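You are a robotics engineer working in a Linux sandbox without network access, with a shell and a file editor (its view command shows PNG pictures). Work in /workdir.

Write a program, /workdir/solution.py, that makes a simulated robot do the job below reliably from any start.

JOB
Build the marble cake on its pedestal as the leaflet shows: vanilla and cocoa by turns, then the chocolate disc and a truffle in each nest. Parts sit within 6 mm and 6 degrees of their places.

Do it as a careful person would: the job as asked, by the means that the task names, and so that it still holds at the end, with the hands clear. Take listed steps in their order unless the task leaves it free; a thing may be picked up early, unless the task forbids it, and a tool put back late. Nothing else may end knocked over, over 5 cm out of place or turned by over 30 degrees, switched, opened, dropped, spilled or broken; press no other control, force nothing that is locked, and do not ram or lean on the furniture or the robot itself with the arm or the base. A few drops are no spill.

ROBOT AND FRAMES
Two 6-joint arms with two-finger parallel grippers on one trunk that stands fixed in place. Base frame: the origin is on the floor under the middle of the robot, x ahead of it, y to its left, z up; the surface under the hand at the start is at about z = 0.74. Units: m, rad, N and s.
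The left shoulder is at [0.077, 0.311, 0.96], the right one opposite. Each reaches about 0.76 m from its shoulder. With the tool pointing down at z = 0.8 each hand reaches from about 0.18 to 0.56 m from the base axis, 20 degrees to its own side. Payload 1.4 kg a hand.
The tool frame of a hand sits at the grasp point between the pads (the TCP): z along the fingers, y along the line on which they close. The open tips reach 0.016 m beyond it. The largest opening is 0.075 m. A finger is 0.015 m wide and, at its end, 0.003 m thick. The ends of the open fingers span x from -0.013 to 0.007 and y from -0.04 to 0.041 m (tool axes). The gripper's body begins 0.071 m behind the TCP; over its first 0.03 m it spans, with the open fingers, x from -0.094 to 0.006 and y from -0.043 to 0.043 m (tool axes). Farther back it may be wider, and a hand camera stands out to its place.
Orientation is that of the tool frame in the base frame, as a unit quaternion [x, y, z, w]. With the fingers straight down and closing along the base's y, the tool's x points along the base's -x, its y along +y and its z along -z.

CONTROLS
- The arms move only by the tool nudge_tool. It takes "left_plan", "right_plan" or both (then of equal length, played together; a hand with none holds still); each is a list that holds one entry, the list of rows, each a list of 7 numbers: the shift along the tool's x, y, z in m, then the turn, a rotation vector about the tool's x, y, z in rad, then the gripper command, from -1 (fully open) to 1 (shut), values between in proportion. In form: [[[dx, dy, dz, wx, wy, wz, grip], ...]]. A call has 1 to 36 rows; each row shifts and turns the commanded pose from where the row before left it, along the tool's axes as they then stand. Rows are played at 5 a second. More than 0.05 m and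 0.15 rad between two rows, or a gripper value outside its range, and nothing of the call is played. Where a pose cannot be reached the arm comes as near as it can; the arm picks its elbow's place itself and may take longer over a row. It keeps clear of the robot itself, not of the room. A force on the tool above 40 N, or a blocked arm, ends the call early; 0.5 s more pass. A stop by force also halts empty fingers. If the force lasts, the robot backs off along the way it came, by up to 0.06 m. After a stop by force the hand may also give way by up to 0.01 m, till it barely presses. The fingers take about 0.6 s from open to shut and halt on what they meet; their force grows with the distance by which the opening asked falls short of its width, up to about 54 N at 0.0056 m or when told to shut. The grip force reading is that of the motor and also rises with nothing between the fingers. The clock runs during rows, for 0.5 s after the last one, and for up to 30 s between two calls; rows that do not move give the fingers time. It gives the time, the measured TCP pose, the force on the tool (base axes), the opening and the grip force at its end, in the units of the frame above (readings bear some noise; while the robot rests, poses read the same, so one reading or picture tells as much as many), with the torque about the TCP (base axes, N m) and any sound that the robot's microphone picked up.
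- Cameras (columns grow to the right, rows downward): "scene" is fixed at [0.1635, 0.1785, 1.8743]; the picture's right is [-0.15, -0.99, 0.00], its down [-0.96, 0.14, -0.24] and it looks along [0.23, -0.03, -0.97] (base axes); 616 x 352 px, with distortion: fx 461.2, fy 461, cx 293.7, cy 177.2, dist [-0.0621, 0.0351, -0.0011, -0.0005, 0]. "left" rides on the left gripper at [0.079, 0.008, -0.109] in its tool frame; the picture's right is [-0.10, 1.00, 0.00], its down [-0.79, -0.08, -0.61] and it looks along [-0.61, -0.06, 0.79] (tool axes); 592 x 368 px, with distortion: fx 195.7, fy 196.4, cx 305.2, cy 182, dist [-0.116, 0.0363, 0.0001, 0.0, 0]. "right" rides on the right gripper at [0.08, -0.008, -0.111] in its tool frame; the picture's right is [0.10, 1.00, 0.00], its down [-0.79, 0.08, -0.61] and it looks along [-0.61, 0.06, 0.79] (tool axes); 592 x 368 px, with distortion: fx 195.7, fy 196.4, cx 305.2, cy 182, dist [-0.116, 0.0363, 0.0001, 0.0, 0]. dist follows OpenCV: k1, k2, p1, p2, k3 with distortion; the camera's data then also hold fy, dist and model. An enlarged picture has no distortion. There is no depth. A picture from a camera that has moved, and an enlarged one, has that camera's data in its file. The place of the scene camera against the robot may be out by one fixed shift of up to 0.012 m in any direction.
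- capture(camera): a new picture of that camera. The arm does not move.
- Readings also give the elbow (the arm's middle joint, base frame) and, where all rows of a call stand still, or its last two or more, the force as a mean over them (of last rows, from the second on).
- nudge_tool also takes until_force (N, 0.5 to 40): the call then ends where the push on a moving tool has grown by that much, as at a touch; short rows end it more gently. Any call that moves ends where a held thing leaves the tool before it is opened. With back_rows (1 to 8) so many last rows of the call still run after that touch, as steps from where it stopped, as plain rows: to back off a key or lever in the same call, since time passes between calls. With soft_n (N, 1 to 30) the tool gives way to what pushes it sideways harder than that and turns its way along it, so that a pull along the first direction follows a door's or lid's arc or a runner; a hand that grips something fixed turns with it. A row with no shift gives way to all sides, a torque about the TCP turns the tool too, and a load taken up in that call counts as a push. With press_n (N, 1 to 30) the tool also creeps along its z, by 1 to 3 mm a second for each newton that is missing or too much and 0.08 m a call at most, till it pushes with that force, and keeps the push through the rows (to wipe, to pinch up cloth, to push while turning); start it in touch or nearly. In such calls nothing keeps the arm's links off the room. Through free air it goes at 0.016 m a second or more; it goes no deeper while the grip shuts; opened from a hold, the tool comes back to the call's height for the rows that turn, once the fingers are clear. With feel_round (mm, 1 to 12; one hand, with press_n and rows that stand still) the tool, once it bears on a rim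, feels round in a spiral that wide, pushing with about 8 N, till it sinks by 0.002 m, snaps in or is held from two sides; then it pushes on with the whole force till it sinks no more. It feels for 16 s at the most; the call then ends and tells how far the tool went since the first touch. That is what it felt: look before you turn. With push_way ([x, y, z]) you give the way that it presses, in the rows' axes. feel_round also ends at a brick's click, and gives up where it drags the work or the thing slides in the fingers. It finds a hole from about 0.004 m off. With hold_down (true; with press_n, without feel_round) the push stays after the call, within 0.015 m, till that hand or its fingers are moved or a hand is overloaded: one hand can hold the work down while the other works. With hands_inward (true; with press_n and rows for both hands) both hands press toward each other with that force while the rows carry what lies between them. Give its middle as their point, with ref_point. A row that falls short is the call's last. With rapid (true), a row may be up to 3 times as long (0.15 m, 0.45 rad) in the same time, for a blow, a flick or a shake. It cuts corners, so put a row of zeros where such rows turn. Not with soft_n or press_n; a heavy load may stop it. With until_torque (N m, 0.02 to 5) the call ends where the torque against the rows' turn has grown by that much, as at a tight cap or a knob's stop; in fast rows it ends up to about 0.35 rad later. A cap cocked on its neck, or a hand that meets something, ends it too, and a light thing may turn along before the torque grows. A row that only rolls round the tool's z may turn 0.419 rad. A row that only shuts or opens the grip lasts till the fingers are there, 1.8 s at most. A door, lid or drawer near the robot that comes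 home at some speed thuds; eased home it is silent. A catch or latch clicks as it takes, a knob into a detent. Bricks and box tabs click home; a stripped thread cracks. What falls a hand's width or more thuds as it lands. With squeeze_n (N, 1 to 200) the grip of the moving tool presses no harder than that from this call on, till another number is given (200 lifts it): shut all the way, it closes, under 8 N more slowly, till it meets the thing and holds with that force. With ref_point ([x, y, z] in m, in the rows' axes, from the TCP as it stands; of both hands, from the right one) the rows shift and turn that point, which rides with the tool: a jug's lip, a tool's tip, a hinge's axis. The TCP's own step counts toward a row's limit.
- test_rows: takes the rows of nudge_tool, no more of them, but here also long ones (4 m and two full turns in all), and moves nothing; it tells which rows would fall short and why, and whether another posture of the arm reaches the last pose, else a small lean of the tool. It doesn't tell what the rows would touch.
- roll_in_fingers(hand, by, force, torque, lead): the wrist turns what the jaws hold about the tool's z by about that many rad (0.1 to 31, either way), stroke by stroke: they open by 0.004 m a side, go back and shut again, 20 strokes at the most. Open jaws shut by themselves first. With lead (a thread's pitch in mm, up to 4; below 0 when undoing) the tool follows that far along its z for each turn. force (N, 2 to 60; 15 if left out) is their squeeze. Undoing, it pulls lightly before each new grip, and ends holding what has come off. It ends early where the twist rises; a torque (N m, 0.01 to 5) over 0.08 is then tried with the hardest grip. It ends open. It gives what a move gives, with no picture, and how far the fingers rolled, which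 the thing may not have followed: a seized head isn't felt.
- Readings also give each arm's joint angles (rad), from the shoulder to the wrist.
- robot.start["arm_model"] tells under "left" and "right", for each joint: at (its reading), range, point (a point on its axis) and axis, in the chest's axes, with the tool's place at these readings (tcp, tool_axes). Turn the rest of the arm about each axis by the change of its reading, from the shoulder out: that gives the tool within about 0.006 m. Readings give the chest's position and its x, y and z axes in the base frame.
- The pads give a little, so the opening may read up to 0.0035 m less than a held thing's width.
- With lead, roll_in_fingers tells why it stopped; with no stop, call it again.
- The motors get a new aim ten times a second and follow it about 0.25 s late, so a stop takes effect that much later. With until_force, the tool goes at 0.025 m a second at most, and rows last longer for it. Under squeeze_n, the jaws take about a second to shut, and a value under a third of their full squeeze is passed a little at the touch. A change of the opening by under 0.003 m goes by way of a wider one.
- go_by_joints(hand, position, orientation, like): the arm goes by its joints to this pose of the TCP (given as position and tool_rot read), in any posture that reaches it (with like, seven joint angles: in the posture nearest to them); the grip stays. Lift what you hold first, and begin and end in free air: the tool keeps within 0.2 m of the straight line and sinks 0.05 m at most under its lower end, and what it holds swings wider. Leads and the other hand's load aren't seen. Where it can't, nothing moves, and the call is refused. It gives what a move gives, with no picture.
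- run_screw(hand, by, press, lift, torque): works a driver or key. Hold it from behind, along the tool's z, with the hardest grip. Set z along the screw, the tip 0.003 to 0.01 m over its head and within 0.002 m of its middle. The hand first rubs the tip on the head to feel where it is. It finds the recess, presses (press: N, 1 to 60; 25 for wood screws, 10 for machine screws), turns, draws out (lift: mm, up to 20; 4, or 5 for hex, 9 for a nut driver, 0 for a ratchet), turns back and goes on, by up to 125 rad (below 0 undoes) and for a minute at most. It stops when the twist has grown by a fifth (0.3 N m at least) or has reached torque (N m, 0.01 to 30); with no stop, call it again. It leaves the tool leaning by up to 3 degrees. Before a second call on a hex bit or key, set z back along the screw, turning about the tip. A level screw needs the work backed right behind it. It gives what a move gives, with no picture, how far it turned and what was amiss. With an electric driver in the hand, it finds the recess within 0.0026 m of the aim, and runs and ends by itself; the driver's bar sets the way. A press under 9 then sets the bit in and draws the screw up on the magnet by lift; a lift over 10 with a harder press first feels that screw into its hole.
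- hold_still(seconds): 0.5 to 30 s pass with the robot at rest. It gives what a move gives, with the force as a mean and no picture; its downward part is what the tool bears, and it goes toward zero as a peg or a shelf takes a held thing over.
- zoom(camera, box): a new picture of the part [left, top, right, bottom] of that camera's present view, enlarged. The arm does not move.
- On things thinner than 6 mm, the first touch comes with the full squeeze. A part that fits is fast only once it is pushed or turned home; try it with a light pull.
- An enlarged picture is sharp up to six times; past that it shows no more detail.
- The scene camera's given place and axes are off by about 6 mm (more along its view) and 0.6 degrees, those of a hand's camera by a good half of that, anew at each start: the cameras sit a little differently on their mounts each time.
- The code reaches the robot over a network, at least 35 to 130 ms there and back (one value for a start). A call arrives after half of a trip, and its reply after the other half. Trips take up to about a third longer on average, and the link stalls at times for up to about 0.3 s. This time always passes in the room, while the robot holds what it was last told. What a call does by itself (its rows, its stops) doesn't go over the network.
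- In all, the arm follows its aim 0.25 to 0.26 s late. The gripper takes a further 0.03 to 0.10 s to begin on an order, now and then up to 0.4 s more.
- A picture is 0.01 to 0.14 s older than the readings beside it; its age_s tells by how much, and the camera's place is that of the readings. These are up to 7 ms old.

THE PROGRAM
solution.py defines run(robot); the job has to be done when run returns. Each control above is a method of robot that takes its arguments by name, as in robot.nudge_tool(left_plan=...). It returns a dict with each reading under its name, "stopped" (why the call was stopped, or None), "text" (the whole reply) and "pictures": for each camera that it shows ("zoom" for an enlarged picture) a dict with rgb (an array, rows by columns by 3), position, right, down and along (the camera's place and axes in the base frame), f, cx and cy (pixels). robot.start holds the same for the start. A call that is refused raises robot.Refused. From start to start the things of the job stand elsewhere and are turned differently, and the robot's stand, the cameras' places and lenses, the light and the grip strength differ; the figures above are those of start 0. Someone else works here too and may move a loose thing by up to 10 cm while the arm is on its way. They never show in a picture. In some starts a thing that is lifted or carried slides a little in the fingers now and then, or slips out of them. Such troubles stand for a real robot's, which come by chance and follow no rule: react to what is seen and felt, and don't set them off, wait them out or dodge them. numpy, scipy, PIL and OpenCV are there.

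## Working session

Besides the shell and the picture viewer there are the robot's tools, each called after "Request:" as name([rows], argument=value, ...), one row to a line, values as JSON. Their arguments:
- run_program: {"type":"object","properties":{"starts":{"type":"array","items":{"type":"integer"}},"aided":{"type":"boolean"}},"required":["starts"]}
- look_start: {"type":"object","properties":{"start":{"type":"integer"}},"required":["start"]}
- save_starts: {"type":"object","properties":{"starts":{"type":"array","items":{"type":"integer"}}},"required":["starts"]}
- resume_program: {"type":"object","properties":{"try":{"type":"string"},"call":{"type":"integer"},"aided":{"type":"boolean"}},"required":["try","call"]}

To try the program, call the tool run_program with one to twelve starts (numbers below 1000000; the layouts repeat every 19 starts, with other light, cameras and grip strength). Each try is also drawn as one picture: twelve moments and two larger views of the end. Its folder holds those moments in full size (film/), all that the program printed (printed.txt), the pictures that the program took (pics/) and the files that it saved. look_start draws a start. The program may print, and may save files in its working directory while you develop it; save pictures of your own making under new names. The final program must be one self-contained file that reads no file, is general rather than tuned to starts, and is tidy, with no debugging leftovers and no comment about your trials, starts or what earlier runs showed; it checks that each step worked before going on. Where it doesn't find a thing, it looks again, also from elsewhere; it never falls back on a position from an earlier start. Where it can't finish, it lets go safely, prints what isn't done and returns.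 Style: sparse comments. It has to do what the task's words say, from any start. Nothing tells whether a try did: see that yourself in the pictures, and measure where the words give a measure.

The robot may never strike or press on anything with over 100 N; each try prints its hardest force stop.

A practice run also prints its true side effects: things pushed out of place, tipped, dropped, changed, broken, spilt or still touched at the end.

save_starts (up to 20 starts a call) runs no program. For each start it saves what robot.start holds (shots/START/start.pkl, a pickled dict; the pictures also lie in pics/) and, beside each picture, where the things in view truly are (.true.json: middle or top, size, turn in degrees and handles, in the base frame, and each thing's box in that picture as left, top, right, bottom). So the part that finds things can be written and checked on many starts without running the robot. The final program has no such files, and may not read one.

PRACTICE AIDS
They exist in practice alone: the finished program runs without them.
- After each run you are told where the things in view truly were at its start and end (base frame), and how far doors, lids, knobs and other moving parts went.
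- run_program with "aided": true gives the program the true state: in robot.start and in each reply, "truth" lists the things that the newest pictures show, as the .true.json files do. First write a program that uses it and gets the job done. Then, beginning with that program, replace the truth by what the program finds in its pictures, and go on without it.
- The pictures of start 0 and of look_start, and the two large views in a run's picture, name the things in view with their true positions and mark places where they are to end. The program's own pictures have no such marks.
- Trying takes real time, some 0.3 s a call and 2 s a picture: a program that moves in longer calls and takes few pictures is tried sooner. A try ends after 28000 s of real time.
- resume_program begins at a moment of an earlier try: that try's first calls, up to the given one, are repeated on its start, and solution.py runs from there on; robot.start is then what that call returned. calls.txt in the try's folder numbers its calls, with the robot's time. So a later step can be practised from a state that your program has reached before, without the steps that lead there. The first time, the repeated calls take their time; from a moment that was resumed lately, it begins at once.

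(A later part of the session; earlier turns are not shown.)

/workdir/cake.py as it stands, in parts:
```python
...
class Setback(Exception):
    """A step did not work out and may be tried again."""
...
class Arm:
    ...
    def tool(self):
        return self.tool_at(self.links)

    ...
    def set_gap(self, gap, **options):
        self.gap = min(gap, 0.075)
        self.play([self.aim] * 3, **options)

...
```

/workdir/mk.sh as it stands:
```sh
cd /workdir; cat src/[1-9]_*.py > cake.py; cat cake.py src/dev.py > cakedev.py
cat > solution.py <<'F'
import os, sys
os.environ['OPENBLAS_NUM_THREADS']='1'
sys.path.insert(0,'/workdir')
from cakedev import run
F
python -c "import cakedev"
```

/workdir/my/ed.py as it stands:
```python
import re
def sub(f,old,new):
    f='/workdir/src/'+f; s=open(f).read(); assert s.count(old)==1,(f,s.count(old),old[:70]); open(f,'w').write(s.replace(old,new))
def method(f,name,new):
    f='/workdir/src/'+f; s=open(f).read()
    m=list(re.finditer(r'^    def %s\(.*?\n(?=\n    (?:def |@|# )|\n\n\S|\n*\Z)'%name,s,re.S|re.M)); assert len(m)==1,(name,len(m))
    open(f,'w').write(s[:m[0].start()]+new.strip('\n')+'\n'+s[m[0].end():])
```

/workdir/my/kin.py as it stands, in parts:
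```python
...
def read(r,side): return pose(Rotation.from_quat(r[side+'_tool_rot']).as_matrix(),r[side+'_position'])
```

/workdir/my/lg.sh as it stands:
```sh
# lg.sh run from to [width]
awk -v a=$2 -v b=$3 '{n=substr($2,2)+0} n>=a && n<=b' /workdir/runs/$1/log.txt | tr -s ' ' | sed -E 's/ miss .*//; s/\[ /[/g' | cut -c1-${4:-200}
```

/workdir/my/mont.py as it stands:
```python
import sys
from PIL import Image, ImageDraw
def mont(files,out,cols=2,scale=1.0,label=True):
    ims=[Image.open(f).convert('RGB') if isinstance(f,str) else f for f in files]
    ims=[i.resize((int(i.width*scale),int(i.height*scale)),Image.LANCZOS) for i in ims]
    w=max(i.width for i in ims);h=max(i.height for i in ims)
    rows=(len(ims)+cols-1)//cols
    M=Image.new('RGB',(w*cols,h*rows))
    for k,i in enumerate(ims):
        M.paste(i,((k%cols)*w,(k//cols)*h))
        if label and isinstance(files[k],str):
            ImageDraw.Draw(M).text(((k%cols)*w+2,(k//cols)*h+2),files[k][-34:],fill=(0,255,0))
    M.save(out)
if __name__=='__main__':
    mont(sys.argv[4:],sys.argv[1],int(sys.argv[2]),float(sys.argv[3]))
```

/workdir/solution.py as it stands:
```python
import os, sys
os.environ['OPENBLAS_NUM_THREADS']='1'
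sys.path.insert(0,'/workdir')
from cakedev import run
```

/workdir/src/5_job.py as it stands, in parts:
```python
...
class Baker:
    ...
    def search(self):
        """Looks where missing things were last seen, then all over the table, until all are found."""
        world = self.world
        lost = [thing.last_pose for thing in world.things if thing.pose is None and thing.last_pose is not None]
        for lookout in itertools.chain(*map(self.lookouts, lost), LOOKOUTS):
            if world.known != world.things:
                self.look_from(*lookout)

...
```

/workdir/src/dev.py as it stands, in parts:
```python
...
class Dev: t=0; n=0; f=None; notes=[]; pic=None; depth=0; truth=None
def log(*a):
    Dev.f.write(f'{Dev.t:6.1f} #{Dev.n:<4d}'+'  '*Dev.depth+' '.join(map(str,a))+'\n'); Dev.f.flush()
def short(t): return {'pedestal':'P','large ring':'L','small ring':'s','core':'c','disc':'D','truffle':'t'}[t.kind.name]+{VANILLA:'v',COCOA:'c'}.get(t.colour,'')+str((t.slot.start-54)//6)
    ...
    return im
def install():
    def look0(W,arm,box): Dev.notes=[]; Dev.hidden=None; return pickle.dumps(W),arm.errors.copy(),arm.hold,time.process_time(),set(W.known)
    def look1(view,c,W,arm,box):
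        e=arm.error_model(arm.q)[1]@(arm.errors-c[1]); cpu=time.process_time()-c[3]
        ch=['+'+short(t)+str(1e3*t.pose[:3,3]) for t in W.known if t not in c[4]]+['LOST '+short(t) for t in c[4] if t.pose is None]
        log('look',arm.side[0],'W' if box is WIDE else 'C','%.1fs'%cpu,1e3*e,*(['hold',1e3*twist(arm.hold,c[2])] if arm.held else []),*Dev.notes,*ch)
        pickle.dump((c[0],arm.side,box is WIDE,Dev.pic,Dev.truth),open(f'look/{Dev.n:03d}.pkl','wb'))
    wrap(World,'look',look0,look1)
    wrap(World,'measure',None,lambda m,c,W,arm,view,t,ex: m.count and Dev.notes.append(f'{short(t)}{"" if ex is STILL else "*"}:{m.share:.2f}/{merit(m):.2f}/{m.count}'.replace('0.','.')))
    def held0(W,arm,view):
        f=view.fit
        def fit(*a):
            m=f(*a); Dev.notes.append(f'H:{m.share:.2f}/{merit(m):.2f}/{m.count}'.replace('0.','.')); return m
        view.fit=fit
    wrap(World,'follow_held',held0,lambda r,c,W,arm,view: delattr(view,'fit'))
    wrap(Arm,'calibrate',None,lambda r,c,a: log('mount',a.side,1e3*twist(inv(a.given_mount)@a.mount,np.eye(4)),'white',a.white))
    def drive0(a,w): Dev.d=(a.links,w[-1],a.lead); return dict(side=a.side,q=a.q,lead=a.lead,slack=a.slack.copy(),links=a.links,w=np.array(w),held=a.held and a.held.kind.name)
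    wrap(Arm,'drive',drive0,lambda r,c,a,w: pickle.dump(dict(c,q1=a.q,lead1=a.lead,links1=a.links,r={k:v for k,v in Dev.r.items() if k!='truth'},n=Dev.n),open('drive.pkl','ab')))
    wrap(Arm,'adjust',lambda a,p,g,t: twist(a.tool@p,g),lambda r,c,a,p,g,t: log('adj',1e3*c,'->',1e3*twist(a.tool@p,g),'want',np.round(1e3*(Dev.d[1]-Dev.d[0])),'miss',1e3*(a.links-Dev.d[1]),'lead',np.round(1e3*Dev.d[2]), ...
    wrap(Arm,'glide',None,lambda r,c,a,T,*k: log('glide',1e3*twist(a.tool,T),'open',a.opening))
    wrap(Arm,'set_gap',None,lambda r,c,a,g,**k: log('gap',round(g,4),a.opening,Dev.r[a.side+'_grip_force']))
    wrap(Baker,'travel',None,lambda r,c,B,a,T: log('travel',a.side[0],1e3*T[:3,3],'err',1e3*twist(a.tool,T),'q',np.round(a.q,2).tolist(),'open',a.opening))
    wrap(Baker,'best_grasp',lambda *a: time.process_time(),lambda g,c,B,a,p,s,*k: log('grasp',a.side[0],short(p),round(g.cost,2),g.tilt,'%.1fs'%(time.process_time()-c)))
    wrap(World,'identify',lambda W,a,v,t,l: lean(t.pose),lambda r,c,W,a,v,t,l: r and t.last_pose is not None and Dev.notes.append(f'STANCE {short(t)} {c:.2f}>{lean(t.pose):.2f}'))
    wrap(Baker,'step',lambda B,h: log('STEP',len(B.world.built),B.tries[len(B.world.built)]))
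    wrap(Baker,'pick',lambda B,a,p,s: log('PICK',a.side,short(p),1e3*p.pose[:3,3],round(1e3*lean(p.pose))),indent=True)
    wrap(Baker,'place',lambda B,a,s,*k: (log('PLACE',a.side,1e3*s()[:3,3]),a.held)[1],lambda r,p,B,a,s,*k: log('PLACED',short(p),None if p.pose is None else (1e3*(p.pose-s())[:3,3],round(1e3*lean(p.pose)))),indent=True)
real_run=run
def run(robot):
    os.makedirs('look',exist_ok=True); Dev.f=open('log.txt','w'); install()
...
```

View /workdir/my/a.png

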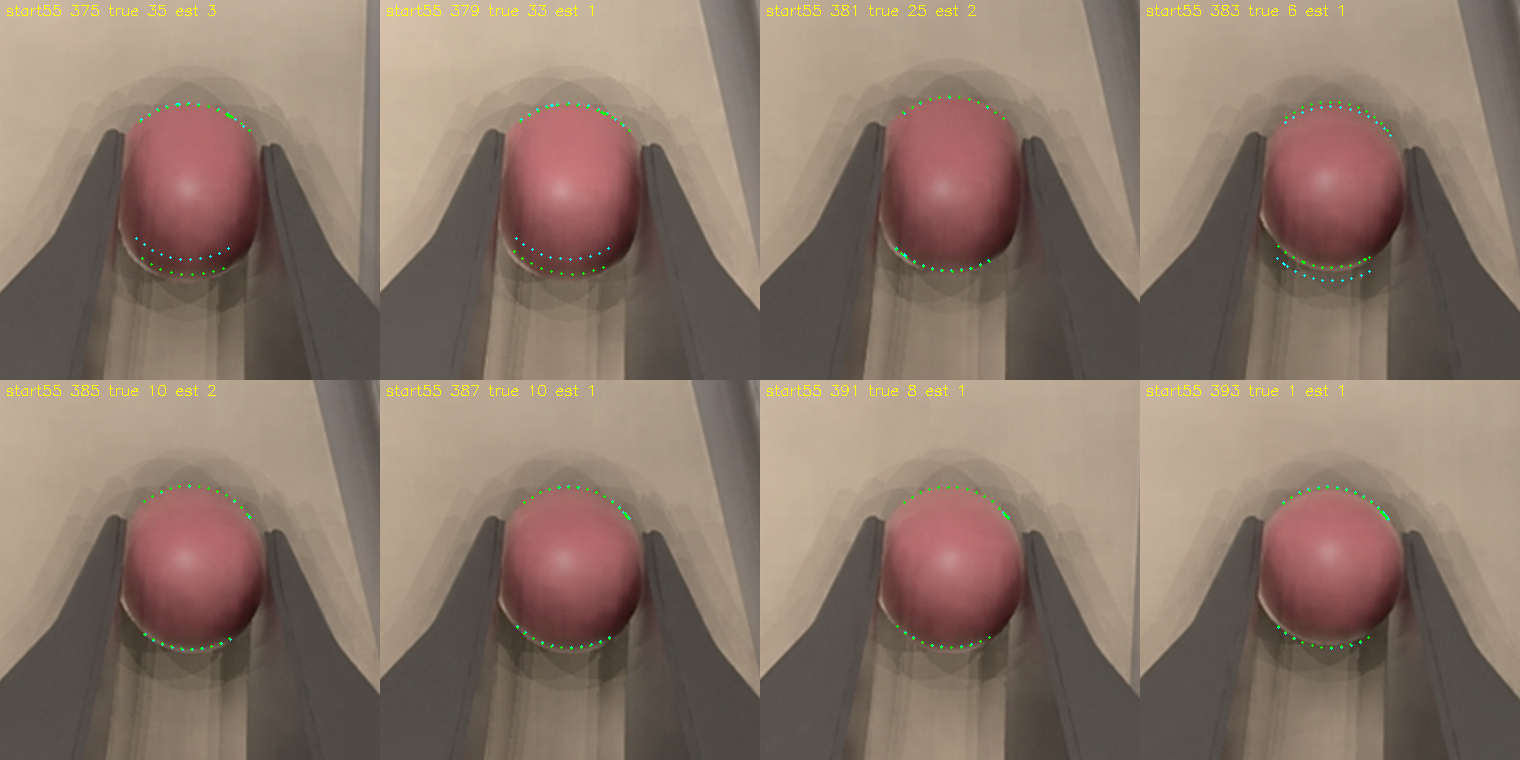

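```bash
cd /workdir; cat > /tmp/e5.py <<'E'
import sys; sys.path.insert(0,'/workdir/my')
from ed import *
sub('dev.py','''real_run=run
''','''def chaos(robot):
    if not os.path.exists('/workdir/my/chaos.txt'): return
    P=eval(open('/workdir/my/chaos.txt').read()); rng=np.random.default_rng(int(1e4*sum(robot.start['left_position']))+P.get('seed',0)); done=Counter()
    travel,drive=Baker.travel,Arm.drive
    def tr(B,arm,goal):
        Dev.cut=arm.held is not None and not done[arm.held] and rng.random()<P.get(short(arm.held)[0],0)
        travel(B,arm,goal)
    def dr(arm,way):
        if not getattr(Dev,'cut',0): return drive(arm,way)
        Dev.cut=0; done[arm.held]+=1; drive(arm,way[:rng.integers(1,len(way)+1)])
        log('CHAOS drop',short(arm.held),1e3*(arm.tool@arm.hold)[:3,3])
        arm.set_gap(arm.opening+.004); arm.set_gap(0); arm.aim_known=False
        raise Setback('test drop')
    Baker.travel,Arm.drive=tr,dr
real_run=run
''')
sub('dev.py',"install()\n    try","install(); chaos(robot)\n    try")
E
python /tmp/e5.py; sh mk.sh; echo "dict(L=.3,s=.3,c=.3,D=.3,t=.5)" > my/chaos.txt; cat > my/ev.sh <<'E'
# events of runs
cd /workdir/runs; for r in "$@"; do for d in $r*; do echo "== $d"; python - $d <<'P'
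import re,sys
for l in open(sys.argv[1]+'/log.txt'):
    h=' '.join(l.split()[1:2])
    if ' look ' in l:
        e=re.findall(r'LOST \w+|STANCE \w+ \S+(?:.*\+\w+\[[^\]]*\])?',l)
        if e: print(h,*[re.sub(r' \w+\*?:\S+','',x) for x in e])
    elif re.search('SETBACK|TEXT|REFUSED|CHAOS|Error',l) and 'test drop' not in l: print(' '.join(l.split()[1:])[:170])
P
cat $d/printed.txt; done; done
E
```

```text
(no output)
```

Request:
run_program(starts=[39,44,52,55], aided=true)

```text
start 39: the program ran to its end; ended at 876 s after 631 calls; force stops 0; side effects: none; picture: runs/011_start39/film.png
truly, at the start (base frame, m): cake pedestal middle [0.484, 0.205, 0.76], turned -90.0 degrees; large vanilla ring middle [0.36, 0.572, 0.758], turned -91.0 degrees; small cocoa ring middle [0.359, 0.025, 0.758], turned -90.0 degrees; vanilla core middle [0.342, 0.177, 0.754], turned 91.0 degrees; large cocoa ring middle [0.356, 0.416, 0.758], turned -91.0 degrees; small vanilla ring middle [0.346, -0.294, 0.754], turned -87.0 degrees; cocoa core middle [0.42, -0.091, 0.758], turned 94.0 degrees; large vanilla ring middle [0.516, 0.569, 0.758], turned -91.0 degrees; small cocoa ring middle [0.479, 0.025, 0.758], turned -90.0 degrees; vanilla core middle [0.515, -0.247, 0.754], turned -28.0 degrees; marbled chocolate disc middle [0.512, 0.413, 0.761], turned -91.0 degrees; pink truffle middle [0.554, 0.039, 0.755], turned 17.0 degrees; pink truffle middle [0.572, -0.008, 0.755], turned -90.0 degrees; pink truffle middle [0.572, -0.063, 0.755], turned -90.0 degrees; pink truffle middle [0.572, -0.118, 0.755], turned -90.0 degrees; pink truffle middle [0.572, -0.173, 0.755], turned -90.0 degrees
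truly, at the end (base frame, m): cake pedestal middle [0.484, 0.205, 0.76], turned -90.0 degrees; large vanilla ring middle [0.484, 0.206, 0.794], turned -136.0 degrees; small cocoa ring middle [0.485, 0.205, 0.794], turned -60.0 degrees; vanilla core middle [0.484, 0.206, 0.794], turned 48.0 degrees; large cocoa ring middle [0.484, 0.206, 0.822], turned -136.0 degrees; small vanilla ring middle [0.484, 0.204, 0.822], turned -27.0 degrees; cocoa core middle [0.485, 0.206, 0.822], turned 118.0 degrees; large vanilla ring middle [0.483, 0.203, 0.85], turned -108.0 degrees; small cocoa ring middle [0.482, 0.203, 0.85], turned -62.0 degrees; vanilla core middle [0.482, 0.203, 0.85], turned 47.0 degrees; marbled chocolate disc middle [0.483, 0.205, 0.881], turned -88.0 degrees; pink truffle middle [0.495, 0.25, 0.881], turned 33.0 degrees; pink truffle middle [0.446, 0.23, 0.881], turned -60.0 degrees; pink truffle middle [0.529, 0.207, 0.881], turned -50.0 degrees; pink truffle middle [0.448, 0.176, 0.881], turned -16.0 degrees; pink truffle middle [0.499, 0.161, 0.881], turned -65.0 degrees

start 44: the program ran to its end; ended at 992 s after 705 calls; force stops 0; side effects: none; picture: runs/011_start44/film.png
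truly, at the start (base frame, m): cake pedestal middle [0.378, 0.156, 0.76], turned -92.0 degrees; large vanilla ring middle [0.256, 0.528, 0.758], turned -88.0 degrees; small cocoa ring middle [0.259, -0.025, 0.758], turned -90.0 degrees; vanilla core middle [0.306, -0.16, 0.758], turned -66.0 degrees; large cocoa ring middle [0.262, 0.372, 0.758], turned -88.0 degrees; small vanilla ring middle [0.428, -0.328, 0.754], turned 100.0 degrees; cocoa core middle [0.266, -0.302, 0.754], turned 18.0 degrees; large vanilla ring middle [0.412, 0.534, 0.758], turned -88.0 degrees; small cocoa ring middle [0.379, -0.025, 0.758], turned -90.0 degrees; vanilla core middle [0.377, -0.211, 0.758], turned -97.0 degrees; marbled chocolate disc middle [0.418, 0.378, 0.761], turned -88.0 degrees; pink truffle middle [0.463, -0.023, 0.755], turned -173.0 degrees; pink truffle middle [0.472, -0.058, 0.755], turned -90.0 degrees; pink truffle middle [0.472, -0.113, 0.755], turned -90.0 degrees; pink truffle middle [0.481, -0.163, 0.755], turned 56.0 degrees; pink truffle middle [0.472, -0.223, 0.755], turned -90.0 degrees
truly, at the end (base frame, m): cake pedestal middle [0.378, 0.156, 0.76], turned -92.0 degrees; large vanilla ring middle [0.378, 0.156, 0.794], turned -172.0 degrees; small cocoa ring middle [0.378, 0.155, 0.794], turned -57.0 degrees; vanilla core middle [0.378, 0.156, 0.794], turned -36.0 degrees; large cocoa ring middle [0.378, 0.157, 0.822], turned -81.0 degrees; small vanilla ring middle [0.378, 0.155, 0.822], turned -170.0 degrees; large vanilla ring middle [0.378, 0.157, 0.85], turned -148.0 degrees; small cocoa ring middle [0.377, 0.157, 0.85], turned -74.0 degrees; vanilla core middle [0.378, 0.156, 0.85], turned -40.0 degrees; marbled chocolate disc middle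 [0.379, 0.157, 0.881], turned -90.0 degrees; pink truffle middle [0.394, 0.201, 0.881], turned -99.0 degrees; pink truffle middle [0.392, 0.113, 0.881], turned 85.0 degrees; pink truffle middle [0.341, 0.185, 0.881], turned -56.0 degrees; pink truffle middle [0.34, 0.131, 0.881], turned -3.0 degrees; pink truffle middle [0.425, 0.157, 0.881], turned -30.0 degrees; large ring tray middle [0.337, 0.453, 0.745], turned -88.0 degrees

start 52: the program ran to its end; ended at 765 s after 561 calls; force stops 0; side effects: none; picture: runs/011_start52/film.png
truly, at the start (base frame, m): cake pedestal middle [0.384, 0.205, 0.76], turned -90.0 degrees; large vanilla ring middle [0.265, 0.57, 0.758], turned -89.0 degrees; small cocoa ring middle [0.259, 0.025, 0.758], turned -90.0 degrees; vanilla core middle [0.24, -0.254, 0.754], turned -1.0 degrees; large cocoa ring middle [0.267, 0.414, 0.758], turned -89.0 degrees; small vanilla ring middle [0.259, -0.095, 0.758], turned -90.0 degrees; cocoa core middle [0.363, -0.131, 0.758], turned -65.0 degrees; large vanilla ring middle [0.421, 0.572, 0.758], turned -89.0 degrees; small cocoa ring middle [0.379, 0.025, 0.758], turned -90.0 degrees; vanilla core middle [0.334, -0.253, 0.754], turned -43.0 degrees; marbled chocolate disc middle [0.423, 0.416, 0.761], turned -89.0 degrees; pink truffle middle [0.472, 0.047, 0.755], turned -90.0 degrees; pink truffle middle [0.495, 0.0, 0.755], turned -117.0 degrees; pink truffle middle [0.472, -0.063, 0.755], turned -90.0 degrees; pink truffle middle [0.477, -0.156, 0.755], turned -7.0 degrees; pink truffle middle [0.461, -0.237, 0.751], turned -178.0 degrees
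truly, at the end (base frame, m): cake pedestal middle [0.384, 0.205, 0.76], turned -90.0 degrees; large vanilla ring middle [0.385, 0.204, 0.794], turned 164.0 degrees; small cocoa ring middle [0.384, 0.204, 0.794], turned -45.0 degrees; vanilla core middle [0.384, 0.203, 0.794], turned 120.0 degrees; large cocoa ring middle [0.384, 0.206, 0.822], turned 162.0 degrees; small vanilla ring middle [0.384, 0.204, 0.822], turned -45.0 degrees; cocoa core middle [0.383, 0.205, 0.822], turned -37.0 degrees; large vanilla ring middle [0.385, 0.206, 0.85], turned -150.0 degrees; small cocoa ring middle [0.383, 0.206, 0.85], turned -57.0 degrees; vanilla core middle [0.384, 0.206, 0.85], turned 19.0 degrees; marbled chocolate disc middle [0.385, 0.205, 0.881], turned -91.0 degrees; pink truffle middle [0.399, 0.249, 0.881], turned -105.0 degrees; pink truffle middle [0.348, 0.233, 0.881], turned -84.0 degrees; pink truffle middle [0.43, 0.204, 0.881], turned -56.0 degrees; pink truffle middle [0.346, 0.179, 0.881], turned 7.0 degrees; pink truffle middle [0.398, 0.162, 0.881], turned -162.0 degrees

start 55: the program ran to its end; ended at 903 s after 657 calls; force stops 0; side effects: none; picture: runs/011_start55/film.png
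truly, at the start (base frame, m): cake pedestal middle [0.367, 0.158, 0.76], turned -92.0 degrees; large vanilla ring middle [0.283, 0.511, 0.758], turned -90.0 degrees; small cocoa ring middle [0.259, -0.025, 0.758], turned -90.0 degrees; vanilla core middle [0.355, -0.348, 0.754], turned -97.0 degrees; large cocoa ring middle [0.284, 0.355, 0.758], turned -90.0 degrees; small vanilla ring middle [0.259, -0.145, 0.758], turned -90.0 degrees; cocoa core middle [0.279, -0.307, 0.754], turned -130.0 degrees; large vanilla ring middle [0.439, 0.512, 0.758], turned -90.0 degrees; small cocoa ring middle [0.379, -0.025, 0.758], turned -90.0 degrees; vanilla core middle [0.409, -0.115, 0.758], turned 160.0 degrees; marbled chocolate disc middle [0.44, 0.356, 0.761], turned -90.0 degrees; pink truffle middle [0.472, -0.003, 0.755], turned -90.0 degrees; pink truffle middle [0.494, -0.073, 0.755], turned 81.0 degrees; pink truffle middle [0.472, -0.113, 0.755], turned -90.0 degrees; pink truffle middle [0.472, -0.168, 0.755], turned -90.0 degrees; pink truffle middle [0.472, -0.223, 0.755], turned -90.0 degrees
truly, at the end (base frame, m): cake pedestal middle [0.367, 0.158, 0.76], turned -92.0 degrees; large vanilla ring middle [0.368, 0.16, 0.794], turned -151.0 degrees; small cocoa ring middle [0.369, 0.158, 0.794], turned -61.0 degrees; large cocoa ring middle [0.366, 0.154, 0.822], turned -164.0 degrees; small vanilla ring middle [0.367, 0.156, 0.822], turned -31.0 degrees; large vanilla ring middle [0.365, 0.155, 0.85], turned -135.0 degrees; small cocoa ring middle [0.367, 0.156, 0.85], turned -68.0 degrees; vanilla core middle [0.369, 0.157, 0.794], turned -143.0 degrees; marbled chocolate disc middle [0.367, 0.159, 0.881], turned -88.0 degrees; pink truffle middle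 [0.379, 0.203, 0.881], turned -70.0 degrees; pink truffle middle [0.381, 0.116, 0.881], turned 79.0 degrees; pink truffle middle [0.33, 0.185, 0.881], turned -30.0 degrees; pink truffle middle [0.413, 0.16, 0.881], turned -15.0 degrees; pink truffle middle [0.331, 0.13, 0.881], turned -50.0 degrees; large ring tray middle [0.362, 0.434, 0.745], turned -90.0 degrees; small ring tray middle [0.354, -0.113, 0.745], turned -90.0 degrees
```

```bash
cd /workdir; sh my/ev.sh 011
```

```text
== 011_start39
#49 CHAOS drop Lv4 [373.6 548.2 785.9]
#56 STANCE Lv4 0.00>0.00 +Lv4[373.1 547.2 743. ]
#108 CHAOS drop cv8 [379.8 167.5 824. ]
#109 TEXT None ['heard: thud']
#115 STANCE cv8 0.00>0.00 +cv8[381.1 167.  742.1]
#233 CHAOS drop Lv2 [479.4 198.8 857.8]
#240 STANCE Lv2 0.00>0.00 +Lv2[473.8 200.1 834.8]
#322 CHAOS drop cv10 [478.2 201.8 893.9]
#354 STANCE cv10 0.00>0.00 +cv10[480.2 197.1 835.2]
#479 CHAOS drop t11 [369.7 12.2 763. ]
#487 STANCE t11 0.00>0.00 +t11[373.    8.1 742.8]
#596 CHAOS drop t13 [395.6 14.3 808.3]
#603 STANCE t13 0.00>0.00 +t13[393.9  14.5 742.8]
== 011_start44
#36 CHAOS drop Lv4 [361.6 405.1 798.1]
#43 STANCE Lv4 0.00>0.21 +Lv4[348.4 412.5 762.2]
#72 TEXT stopped in row 10 (left hand): the held thing left the tool; the commanded pose is now the measured one ['stopped in row 10 (left hand): the held thing left the 
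#72 SETBACK the left arm stopped: stopped in row 10 (left hand): the held thing left the tool; the commanded pose is now the measured one
#77 STANCE sc7 0.00>0.20 +sc7[305.9  50.5 748.3]
#131 CHAOS drop Lc3 [283.4 361.9 772.8]
#138 STANCE Lc3 0.00>0.00 +Lc3[283.4 362.7 743. ]
#305 CHAOS drop cv10 [357.8 -89.7 765.2]
#312 STANCE cv10 0.00>0.00 +cv10[357.4 -90.3 742.9]
#346 CHAOS drop D1 [423.8 292.1 880.7]
#353 STANCE D1 0.00>0.28 +D1[422.2 293.7 760.4]
#421 CHAOS drop t14 [349. 162.5 930.3]
#422 TEXT None ['heard: thud']
#428 STANCE t14 0.00>1.60 +t14[650.5 261.1 786.3]
#428 SETBACK the left hand has no way to take the truffle (pink)
#430 STANCE t14 0.00>0.00 +t14[645.5 177.  743. ]
#432 STANCE t14 0.00>1.60
#434 SETBACK the left hand has no way to take the truffle (pink)
#436 STANCE t14 0.00>0.00 +t14[614.1 183.8 776.5]
#438 STANCE t14 0.00>1.60
#452 CHAOS drop t12 [383.2 -29.1 792.1]
#459 STANCE t12 0.00>0.00 +t12[382.7 -29.7 742.9]
#519 CHAOS drop t15 [367.3 38.6 850.9]
#520 TEXT None ['heard: thud']
#526 STANCE t15 0.00>1.62 +t15[363.1  92.3 779.8]
#526 SETBACK the left hand has no way to take the truffle (pink)
#528 STANCE t15 0.00>0.00 +t15[372.5  76.2 743. ]
#532 SETBACK the left hand has no way to take the truffle (pink)
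#534 STANCE t15 0.00>1.58 +t15[359.9  92.1 785.2]
#538 SETBACK the left hand has no way to take the truffle (pink)
#540 STANCE t15 0.00>0.00 +t15[372.9  76.3 743. ]
#564 LOST t15
#567 STANCE t15 0.00>1.61 +t15[360.4  91.8 787.4]
#583 LOST t14
#615 STANCE t14 0.00>1.63 +t14[ 313.5 -502.6  749.1]
== 011_start52
#118 CHAOS drop Lc3 [368.7 267.9 831.3]
#146 STANCE Lc3 0.00>0.84 +Lc3[362.1 268.9 789.7]
#153 STANCE Lc3 0.00>0.64
#153 SETBACK the large ring (cocoa) is not where it was
#156 STANCE Lc3 0.64>0.83
#230 CHAOS drop Lv2 [442.3 464.9 799.1]
#237 STANCE Lv2 0.00>0.30 +Lv2[432.9 470.1 761.3]
#264 CHAOS drop sc7 [383.9 49.9 832.3]
#271 STANCE sc7 0.00>0.08 +sc7[382.7  48.1 747.5]
#414 CHAOS drop t13 [423.8 -36.3 760.6]
#421 STANCE t13 0.00>0.00 +t13[421.7 -39.2 742.7]
#457 CHAOS drop t12 [393.5 -54. 761.9]
#464 STANCE t12 0.00>0.00 +t12[394.2 -54.1 742.8]
#504 CHAOS drop t15 [ 406.3 -112.2 765. ]
#511 STANCE t15 0.00>0.00 +t15[ 406.  -111.5  742.8]
== 011_start55
#97 CHAOS drop cv8 [368.7 136.5 835.8]
#104 STANCE cv8 0.00>0.00 +cv8[367.1 136.5 809.5]
#153 CHAOS drop sv6 [ 282.8 -118.1 766.2]
#161 STANCE sv6 0.00>0.00 +sv6[ 282.6 -120.2  743.3]
#199 CHAOS drop cc9 [ 292.6 -290.7 766.6]
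#206 STANCE cc9 0.00>0.00 +cc9[ 290.5 -291.6  742.7]
#283 CHAOS drop sc5 [382. -23.4 794.7]
#290 STANCE sc5 0.00>0.00 +sc5[379.4 -12.1 742.9]
#328 CHAOS drop cv10 [ 387.1 -257.7 766.3]
#335 STANCE cv10 0.00>0.20 +cv10[ 386.7 -256.6  751. ]
#399 STANCE t14 0.00>0.00
#436 CHAOS drop t15 [408.3 -26. 761.2]
#444 STANCE t15 0.00>0.00 +t15[431.1 -34.9 743. ]
#446 STANCE t15 0.00>1.60
#473 STANCE t15 0.00>0.00
#479 STANCE t15 0.00>1.61
#558 CHAOS drop t12 [318.1 1.4 792.2]
#567 STANCE t12 0.00>0.00 +t12[317.9   1.  742.6]
#604 CHAOS drop t13 [391.2 -66.7 763.4]
#611 STANCE t13 0.00>0.00 +t13[390.9 -66.4 742.9]
```

```bash
cd /workdir; python my/show.py 011_start44 428 430 526 528 532 011_start39 329 331 011_start52 125 127 | sed -E 's/ (P0|L.[0-9]|D1|s.[0-9]):[^ ]*//g' | cut -c1-330; sh my/lg.sh 011_start55 444 505 170 | grep -v adj
```

```text
011_start44 428 t13:0.97/0.97/60 t14*:0.64/0.64/25 t14*:0.62/0.62/24 t14*:0.67/0.66/24 t14*:0.53/0.53/38 t14*:0.55/0.55/42 t14*:0.67/0.67/36 t14*:0.57/0.57/30 t14*:0.38/0.38/39 t14*:0.69/0.69/26 t14*:0.50/0.50/26 t14*:0.59/0.59/32 t14*:0.58/0.57/33 t14*:0.70/0.70/37 t14*:0.66/0.65/32 t14*:0.63/0.63/41 t14*:0.50/0.50/34 t14*:0.62
011_start44 430 t12:1.00/1.00/84 t13:0.96/0.96/72 t15:1.00/1.00/84 t14*:0.77/0.77/44 t14*:0.72/0.72/43 t14*:0.65/0.65/43 t14*:0.54/0.54/37 t14*:0.62/0.62/40 t14*:0.50/0.50/34 t14*:0.54/0.54/46 t14*:0.59/0.59/49 t14*:0.66/0.66/53 t14*:0.61/0.61/54
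011_start44 526 t15*:1.00/1.00/23 t15*:1.00/1.00/23 t15*:1.00/1.00/21 t15*:0.88/0.88/17 t15*:0.52/0.52/29 t15*:0.84/0.84/19 t15*:0.75/0.75/28 t15*:1.00/1.00/35 t15*:1.00/1.00/17 t15*:1.00/1.00/27 t15*:0.26/0.26/84 t15*:0.26/0.26/84 t15*:0.18/0.18/76 t15*:0.24/0.24/84 t15*:0.19/0.19/72 t15*:0.20/0.20/84 t15*:0.21/0.21/80 t15*:0.2
011_start44 528 t12:0.93/0.93/44 t15*:1.00/1.00/29
011_start44 532 t12:0.98/0.98/59 t13:0.98/0.98/47
011_start39 329 sc7*:0.57/0.57/68 t11:1.00/1.00/26 t14:1.00/1.00/30 cv10*:0.25/0.25/79 cv10*:0.38/0.37/64 cv10*:0.30/0.30/63 cv10*:0.34/0.34/64 cv10*:0.31/0.30/65 cv10*:0.41/0.40/64 cv10*:0.62/0.62/37 cv10*:0.70/0.70/37 cv10*:0.52/0.51/33 cv10*:0.62/0.62/40 cv10*:0.56/0.56/39 cv10*:0.49/0.48/35 cv10*:0.57/0.57/54 cv10*:0.17/0.17
011_start39 331 sc7*:0.62/0.62/76 cc9:0.00/0.00/14 t12:0.98/0.98/52 t15:1.00/1.00/84 cv10*:0.50/0.49/60 cv10*:0.54/0.52/57
011_start52 125 P0*:0.64/0.64/127 Lv4*:0.67/0.67/135 sc5*:0.60/0.60/73 cv8:0.75/0.75/24 cv8*:0.85/0.85/27 cc9:1.00/1.00/86 t11:1.00/1.00/80 t13:1.00/1.00/28 t14:1.00/1.00/33 Lc3*:0.22/0.22/95 Lc3*:0.20/0.20/96 Lc3*:0.18/0.17/137 Lc3*:0.26/0.25/145
011_start52 127 P0*:0.71/0.71/89 Lv4*:0.72/0.72/159 sc5*:0.62/0.62/79 cv8:0.86/0.86/37 t11:1.00/1.00/84 t14:1.00/1.00/84 Lc3*:0.37/0.37/108 Lc3*:0.67/0.60/126 Lc3*:0.35/0.34/127 Lc3*:0.36/0.35/123 Lc3*:0.25/0.21/159 Lc3*:0.65/0.61/127
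 603.2 #444 look l W 0.1s [-0.7 -0.1 -0.3 -0.4 1.3 -0.6] P0:.90/.89/52 D1:.96/.96/26 Lc3:.95/.95/22 Lv4:.93/.92/27 t11:1.00/.99/80 t15*:1.00/1.00/76 STANCE t15 0.00>0.00 
 603.2 #444 grasp l t15 1.65 0.3 0.7s
 603.2 #444 PICK left t15 [431.1 -34.9 743. ] 0
 603.2 #444 grasp l t15 1.65 0.3 0.7s
 607.4 #445 travel l [428.4 -32.5 805.8] err [-0.9 1.5 0.6 -7. 7.3 -0.9] q [-0.71, 0.96, 0.85, -2.03, -0.0, -0.02] open 0.0351
 607.4 #446 look l W 0.1s [-0.1 0.3 -0.3 1.3 0. 0.1] t11:1.00/.99/39 t15:.71/.71/80 t15*:.72/.72/80 t15*:.71/.71/80 t15*:.89/.88/80 t15*:1.00/.99/84 STANCE t15 0.00>1.60
 607.4 #446 grasp l t15 38.26 0.2 0.5s
 609.8 #447 travel l [426.7 -34.6 799.9] err [-1.6 -1.1 2. -6.3 -5.3 -9.4] q [-0.72, 1.1, 0.61, -1.81, 0.08, 0.34] open 0.0351
 609.8 #448 look l W 0.0s [0.3 0.1 0.3 -0.3 -0.6 0.1] t11:1.00/1.00/14 t12:1.00/1.00/84 t13:1.00/1.00/69 t15:1.00/1.00/80
 609.8 #448 grasp l t15 37.82 0.2 0.5s
 612.1 #450 look l C 0.0s [0.4 0.1 0.1 -0. -0.2 0.5] t12:1.00/.99/53 t15:.99/.98/80
 617.1 #453 gap 0 0.021 12.7
 618.7 #454 glide [0. 2.7 -3. 1.9 4.3 4.4] open 0.021
 618.7 #455 look l C 0.0s [-0.4 -0.4 0.1 -0.5 -0.2 -0.9] hold [0.1 -0.5 -0.1 0.7 -0.5 8.5] H:1.00/1.00/37 t11:1.00/.99/30 t12:1.00/.99/59
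 618.7 #455 PLACE left [320. 472. 743.]
 624.8 #456 travel l [317.7 469.3 783.3] err [-3.2 -2. -5.7 -13.9 22.3 -0.5] q [0.44, 0.28, 2.35, -3.13, 0.38, 0.51] open 0.021
 624.8 #457 look l C 0.0s [-0. 0.1 -0.2 0.4 0.2 0.4] hold [-0. -0. -0.1 -0. -0.8 -0.6] H:.81/.81/36
 626.4 #459 look l C 0.0s [-0. 0. -0. 0. 0. 0.] hold [0.1 -0. -0.1 0.1 -0.6 0.3] H:.89/.89/36
 627.5 #461 look l C 0.0s [-0. 0. -0. 0. 0. 0.] hold [0. -0. -0.1 -0. -0.4 -0.2] H:.83/.83/36
 628.9 #463 look l C 0.0s [-0. 0. -0. 0. 0. 0.] hold [0.1 -0. -0.1 0.1 -0.5 0.5] H:.92/.92/36
 630.3 #465 look l C 0.0s [-0. 0. -0. 0. 0. 0.] hold [0. 0. -0.1 -0. -0.2 -0.1] H:.81/.81/36
 634.7 #470 look l C 0.0s [-0. 0. -0. 0. 0. 0.] hold [0.1 -0. 0. 0.2 0.6 1.4] H:.89/.89/36
 636.1 #471 gap 0.03 0.0297 0.1
 638.1 #472 glide [4.4 1.3 4.9 3.6 -16.8 3. ] open 0.0297
 638.1 #473 look l W 0.0s [-0.1 0.1 0.4 0.3 -0.4 0.2] t15:.70/.65/88 t15*:.74/.72/88 t15*:.94/.93/88 STANCE t15 0.00>0.00
 638.1 #473 PLACED t15 (array([4.9, 14.4, -2.4]), 0)
 638.1 #473 STEP 11 3
 643.2 #474 travel l [322.3 109.8 940. ] err [0.3 -3. -1.3 -2.5 -6.1 17.3] q [-0.61, 0.5, 1.14, -1.49, 0.01, -0.01] open 0.0297
 643.2 #475 look l W 0.1s [-0.1 0. -0.6 -0.8 0.2 0.6] P0:.88/.88/75 D1:.94/.93/236 Lv2:.87/.87/23 Lc3:.59/.59/22 Lv4:.78/.78/37 t14:.98/.98/59
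 645.5 #476 travel l [375.6 227. 940. ] err [2.3 1.4 -1.6 9.1 1.2 4. ] q [-0.22, 0.52, 1.12, -1.47, 0.03, -0.01] open 0.0297
 645.5 #477 look l W 0.1s [0.3 0. 0.1 0.7 -0.8 -0. ] P0:.91/.91/70 D1:.83/.83/232 Lv2:.92/.92/36 Lc3:.57/.57/23 Lv4:.77/.77/22 t14:1.00/1.00/36
 645.5 #477 grasp l t15 1.38 0.1 0.7s
 645.5 #477 PICK left t15 [324.9 486.4 740.5] 0
 645.5 #477 grasp l t15 1.38 0.1 0.7s
 650.5 #478 travel l [322.3 484.7 802.9] err [-0. 5.6 6.7 20.8 -6.2 26.9] q [0.59, 0.49, 1.68, -2.19, 0.05, 0.04] open 0.0348
 650.5 #479 look l W 0.1s [-0.1 -0.1 0.2 -0.1 0.3 -0.2] t15:.68/.68/76 t15*:.68/.68/76 t15*:.68/.68/76 t15*:.86/.85/76 t15*:.57/.55/88 t15*:1.00/1.00/84 STANCE t15 0.00>1
 650.5 #479 grasp l t15 10.59 -0.45 0.6s
 653.8 #480 travel l [324.9 485.1 801.7] err [0.9 1.7 0.5 9.7 -1.1 -7. ] q [0.68, 0.99, 1.02, -1.48, -0.1, 0.29] open 0.0348
 653.8 #481 look l W 0.0s [0.2 0.4 -0.1 0.1 0. 0.2] t15:1.00/.99/92
 653.8 #481 grasp l t15 9.66 -0.45 0.5s
 656.2 #483 look l C 0.0s [-0.2 -0.2 -0.1 0. -0.1 -0. ] t15:1.00/.99/92
 661.2 #486 gap 0 0.0208 15.0
 662.7 #487 glide [-0.4 -1.5 -3.7 -2.4 7.1 -1. ] open 0.0208
 662.7 #488 look l C 0.0s [0. -0. 0. -0. 0. 0.] hold [-0.5 -0.1 -0.3 -1. 0.6 5.6] H:.93/.93/46
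 662.7 #488 PLACE left [320. 522. 743.]
 667.7 #489 travel l [315.9 514.9 778.8] err [-4.4 0.6 -3.1 -12.1 10.7 1.4] q [0.58, 0.35, 2.27, -3.14, 0.33, 0.37] open 0.0208
 667.7 #490 look l C 0.0s [0. -0. 0. -0.1 0. 0. ] hold [-0.1 0. -0.4 -0.3 4.8 2.1] H:.91/.91/47
 669.4 #492 look l C 0.0s [0. -0. 0. -0. 0. 0.] hold [0. 0. -0.2 -0. 3.8 0.3] H:.89/.89/47
 670.4 #494 look l C 0.0s [0. -0. 0. -0. 0. 0.] hold [0.1 0. -0.1 -0.1 2.8 0.8] H:.91/.91/47
 671.8 #495 gap 0.03 0.0297 0.1
 673.8 #496 glide [1.9 0.1 2.3 4.5 -6.9 -1.8] open 0.0297
 673.8 #497 look l W 0.0s [1.1 1. 1. 2.1 -1.2 -1.7] t15:1.00/.97/84
 673.8 #497 PLACED t15 (array([-0.6, -3.5, -0.9]), 3)
 673.8 #497 STEP 11 4
 679.3 #498 travel l [322.4 110. 940. ] err [-0.1 -3.6 -0.1 -7. -7.8 12.5] q [-0.61, 0.5, 1.14, -1.49, 0.01, -0.01] open 0.0297
 679.3 #499 look l W 0.1s [-0.5 0.3 -0.4 0.4 1.3 1.3] P0:.91/.91/70 D1:.94/.94/236 Lv2:.87/.87/23 Lc3:.55/.55/22 Lv4:.73/.73/37 Lv4*:.73/.73/37 t14:1.00/1.00/58
 681.6 #500 travel l [375.6 227.2 940. ] err [3.5 0.5 -0.7 5.8 -4.4 2.6] q [-0.22, 0.52, 1.11, -1.47, 0.03, -0.01] open 0.0297
 681.6 #501 look l W 0.1s [0.4 -0.4 0.1 -0.1 -1.3 0.2] P0:.89/.89/72 D1:.83/.83/234 Lv2:.92/.92/36 Lc3:.65/.65/23 Lv4:.73/.73/22 t14:1.00/1.00/39
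 681.6 #501 grasp l t11 3.47 0.6 0.6s
 681.6 #501 grasp r t11 0.02 0.1 0.2s
 681.6 #501 PICK right t11 [476.3 -115.1 742.6] 1
 685.0 #502 travel l [354. 359.5 940. ] err [1.4 0.8 -1.6 1.2 -0.4 17.8] q [0.19, 0.43, 1.25, -1.5, 0.02, 0.02] open 0.0297
 685.0 #502 grasp r t11 0.02 0.1 0.3s
 688.8 #503 travel r [473.5 -116.3 803.4] err [-1.2 3.7 0.3 7.9 -2.1 0.7] q [0.44, 0.87, 1.03, -2.04, 0.0, -0.05] open 0.035
 688.8 #504 look r W 0.0s [-0.5 -0.5 -0.2 -0.2 0.3 -0.2] t11:1.00/1.00/76 t12:1.00/1.00/76 t13:1.00/1.00/80
 688.8 #504 grasp r t11 0.02 0.1 0.3s
```

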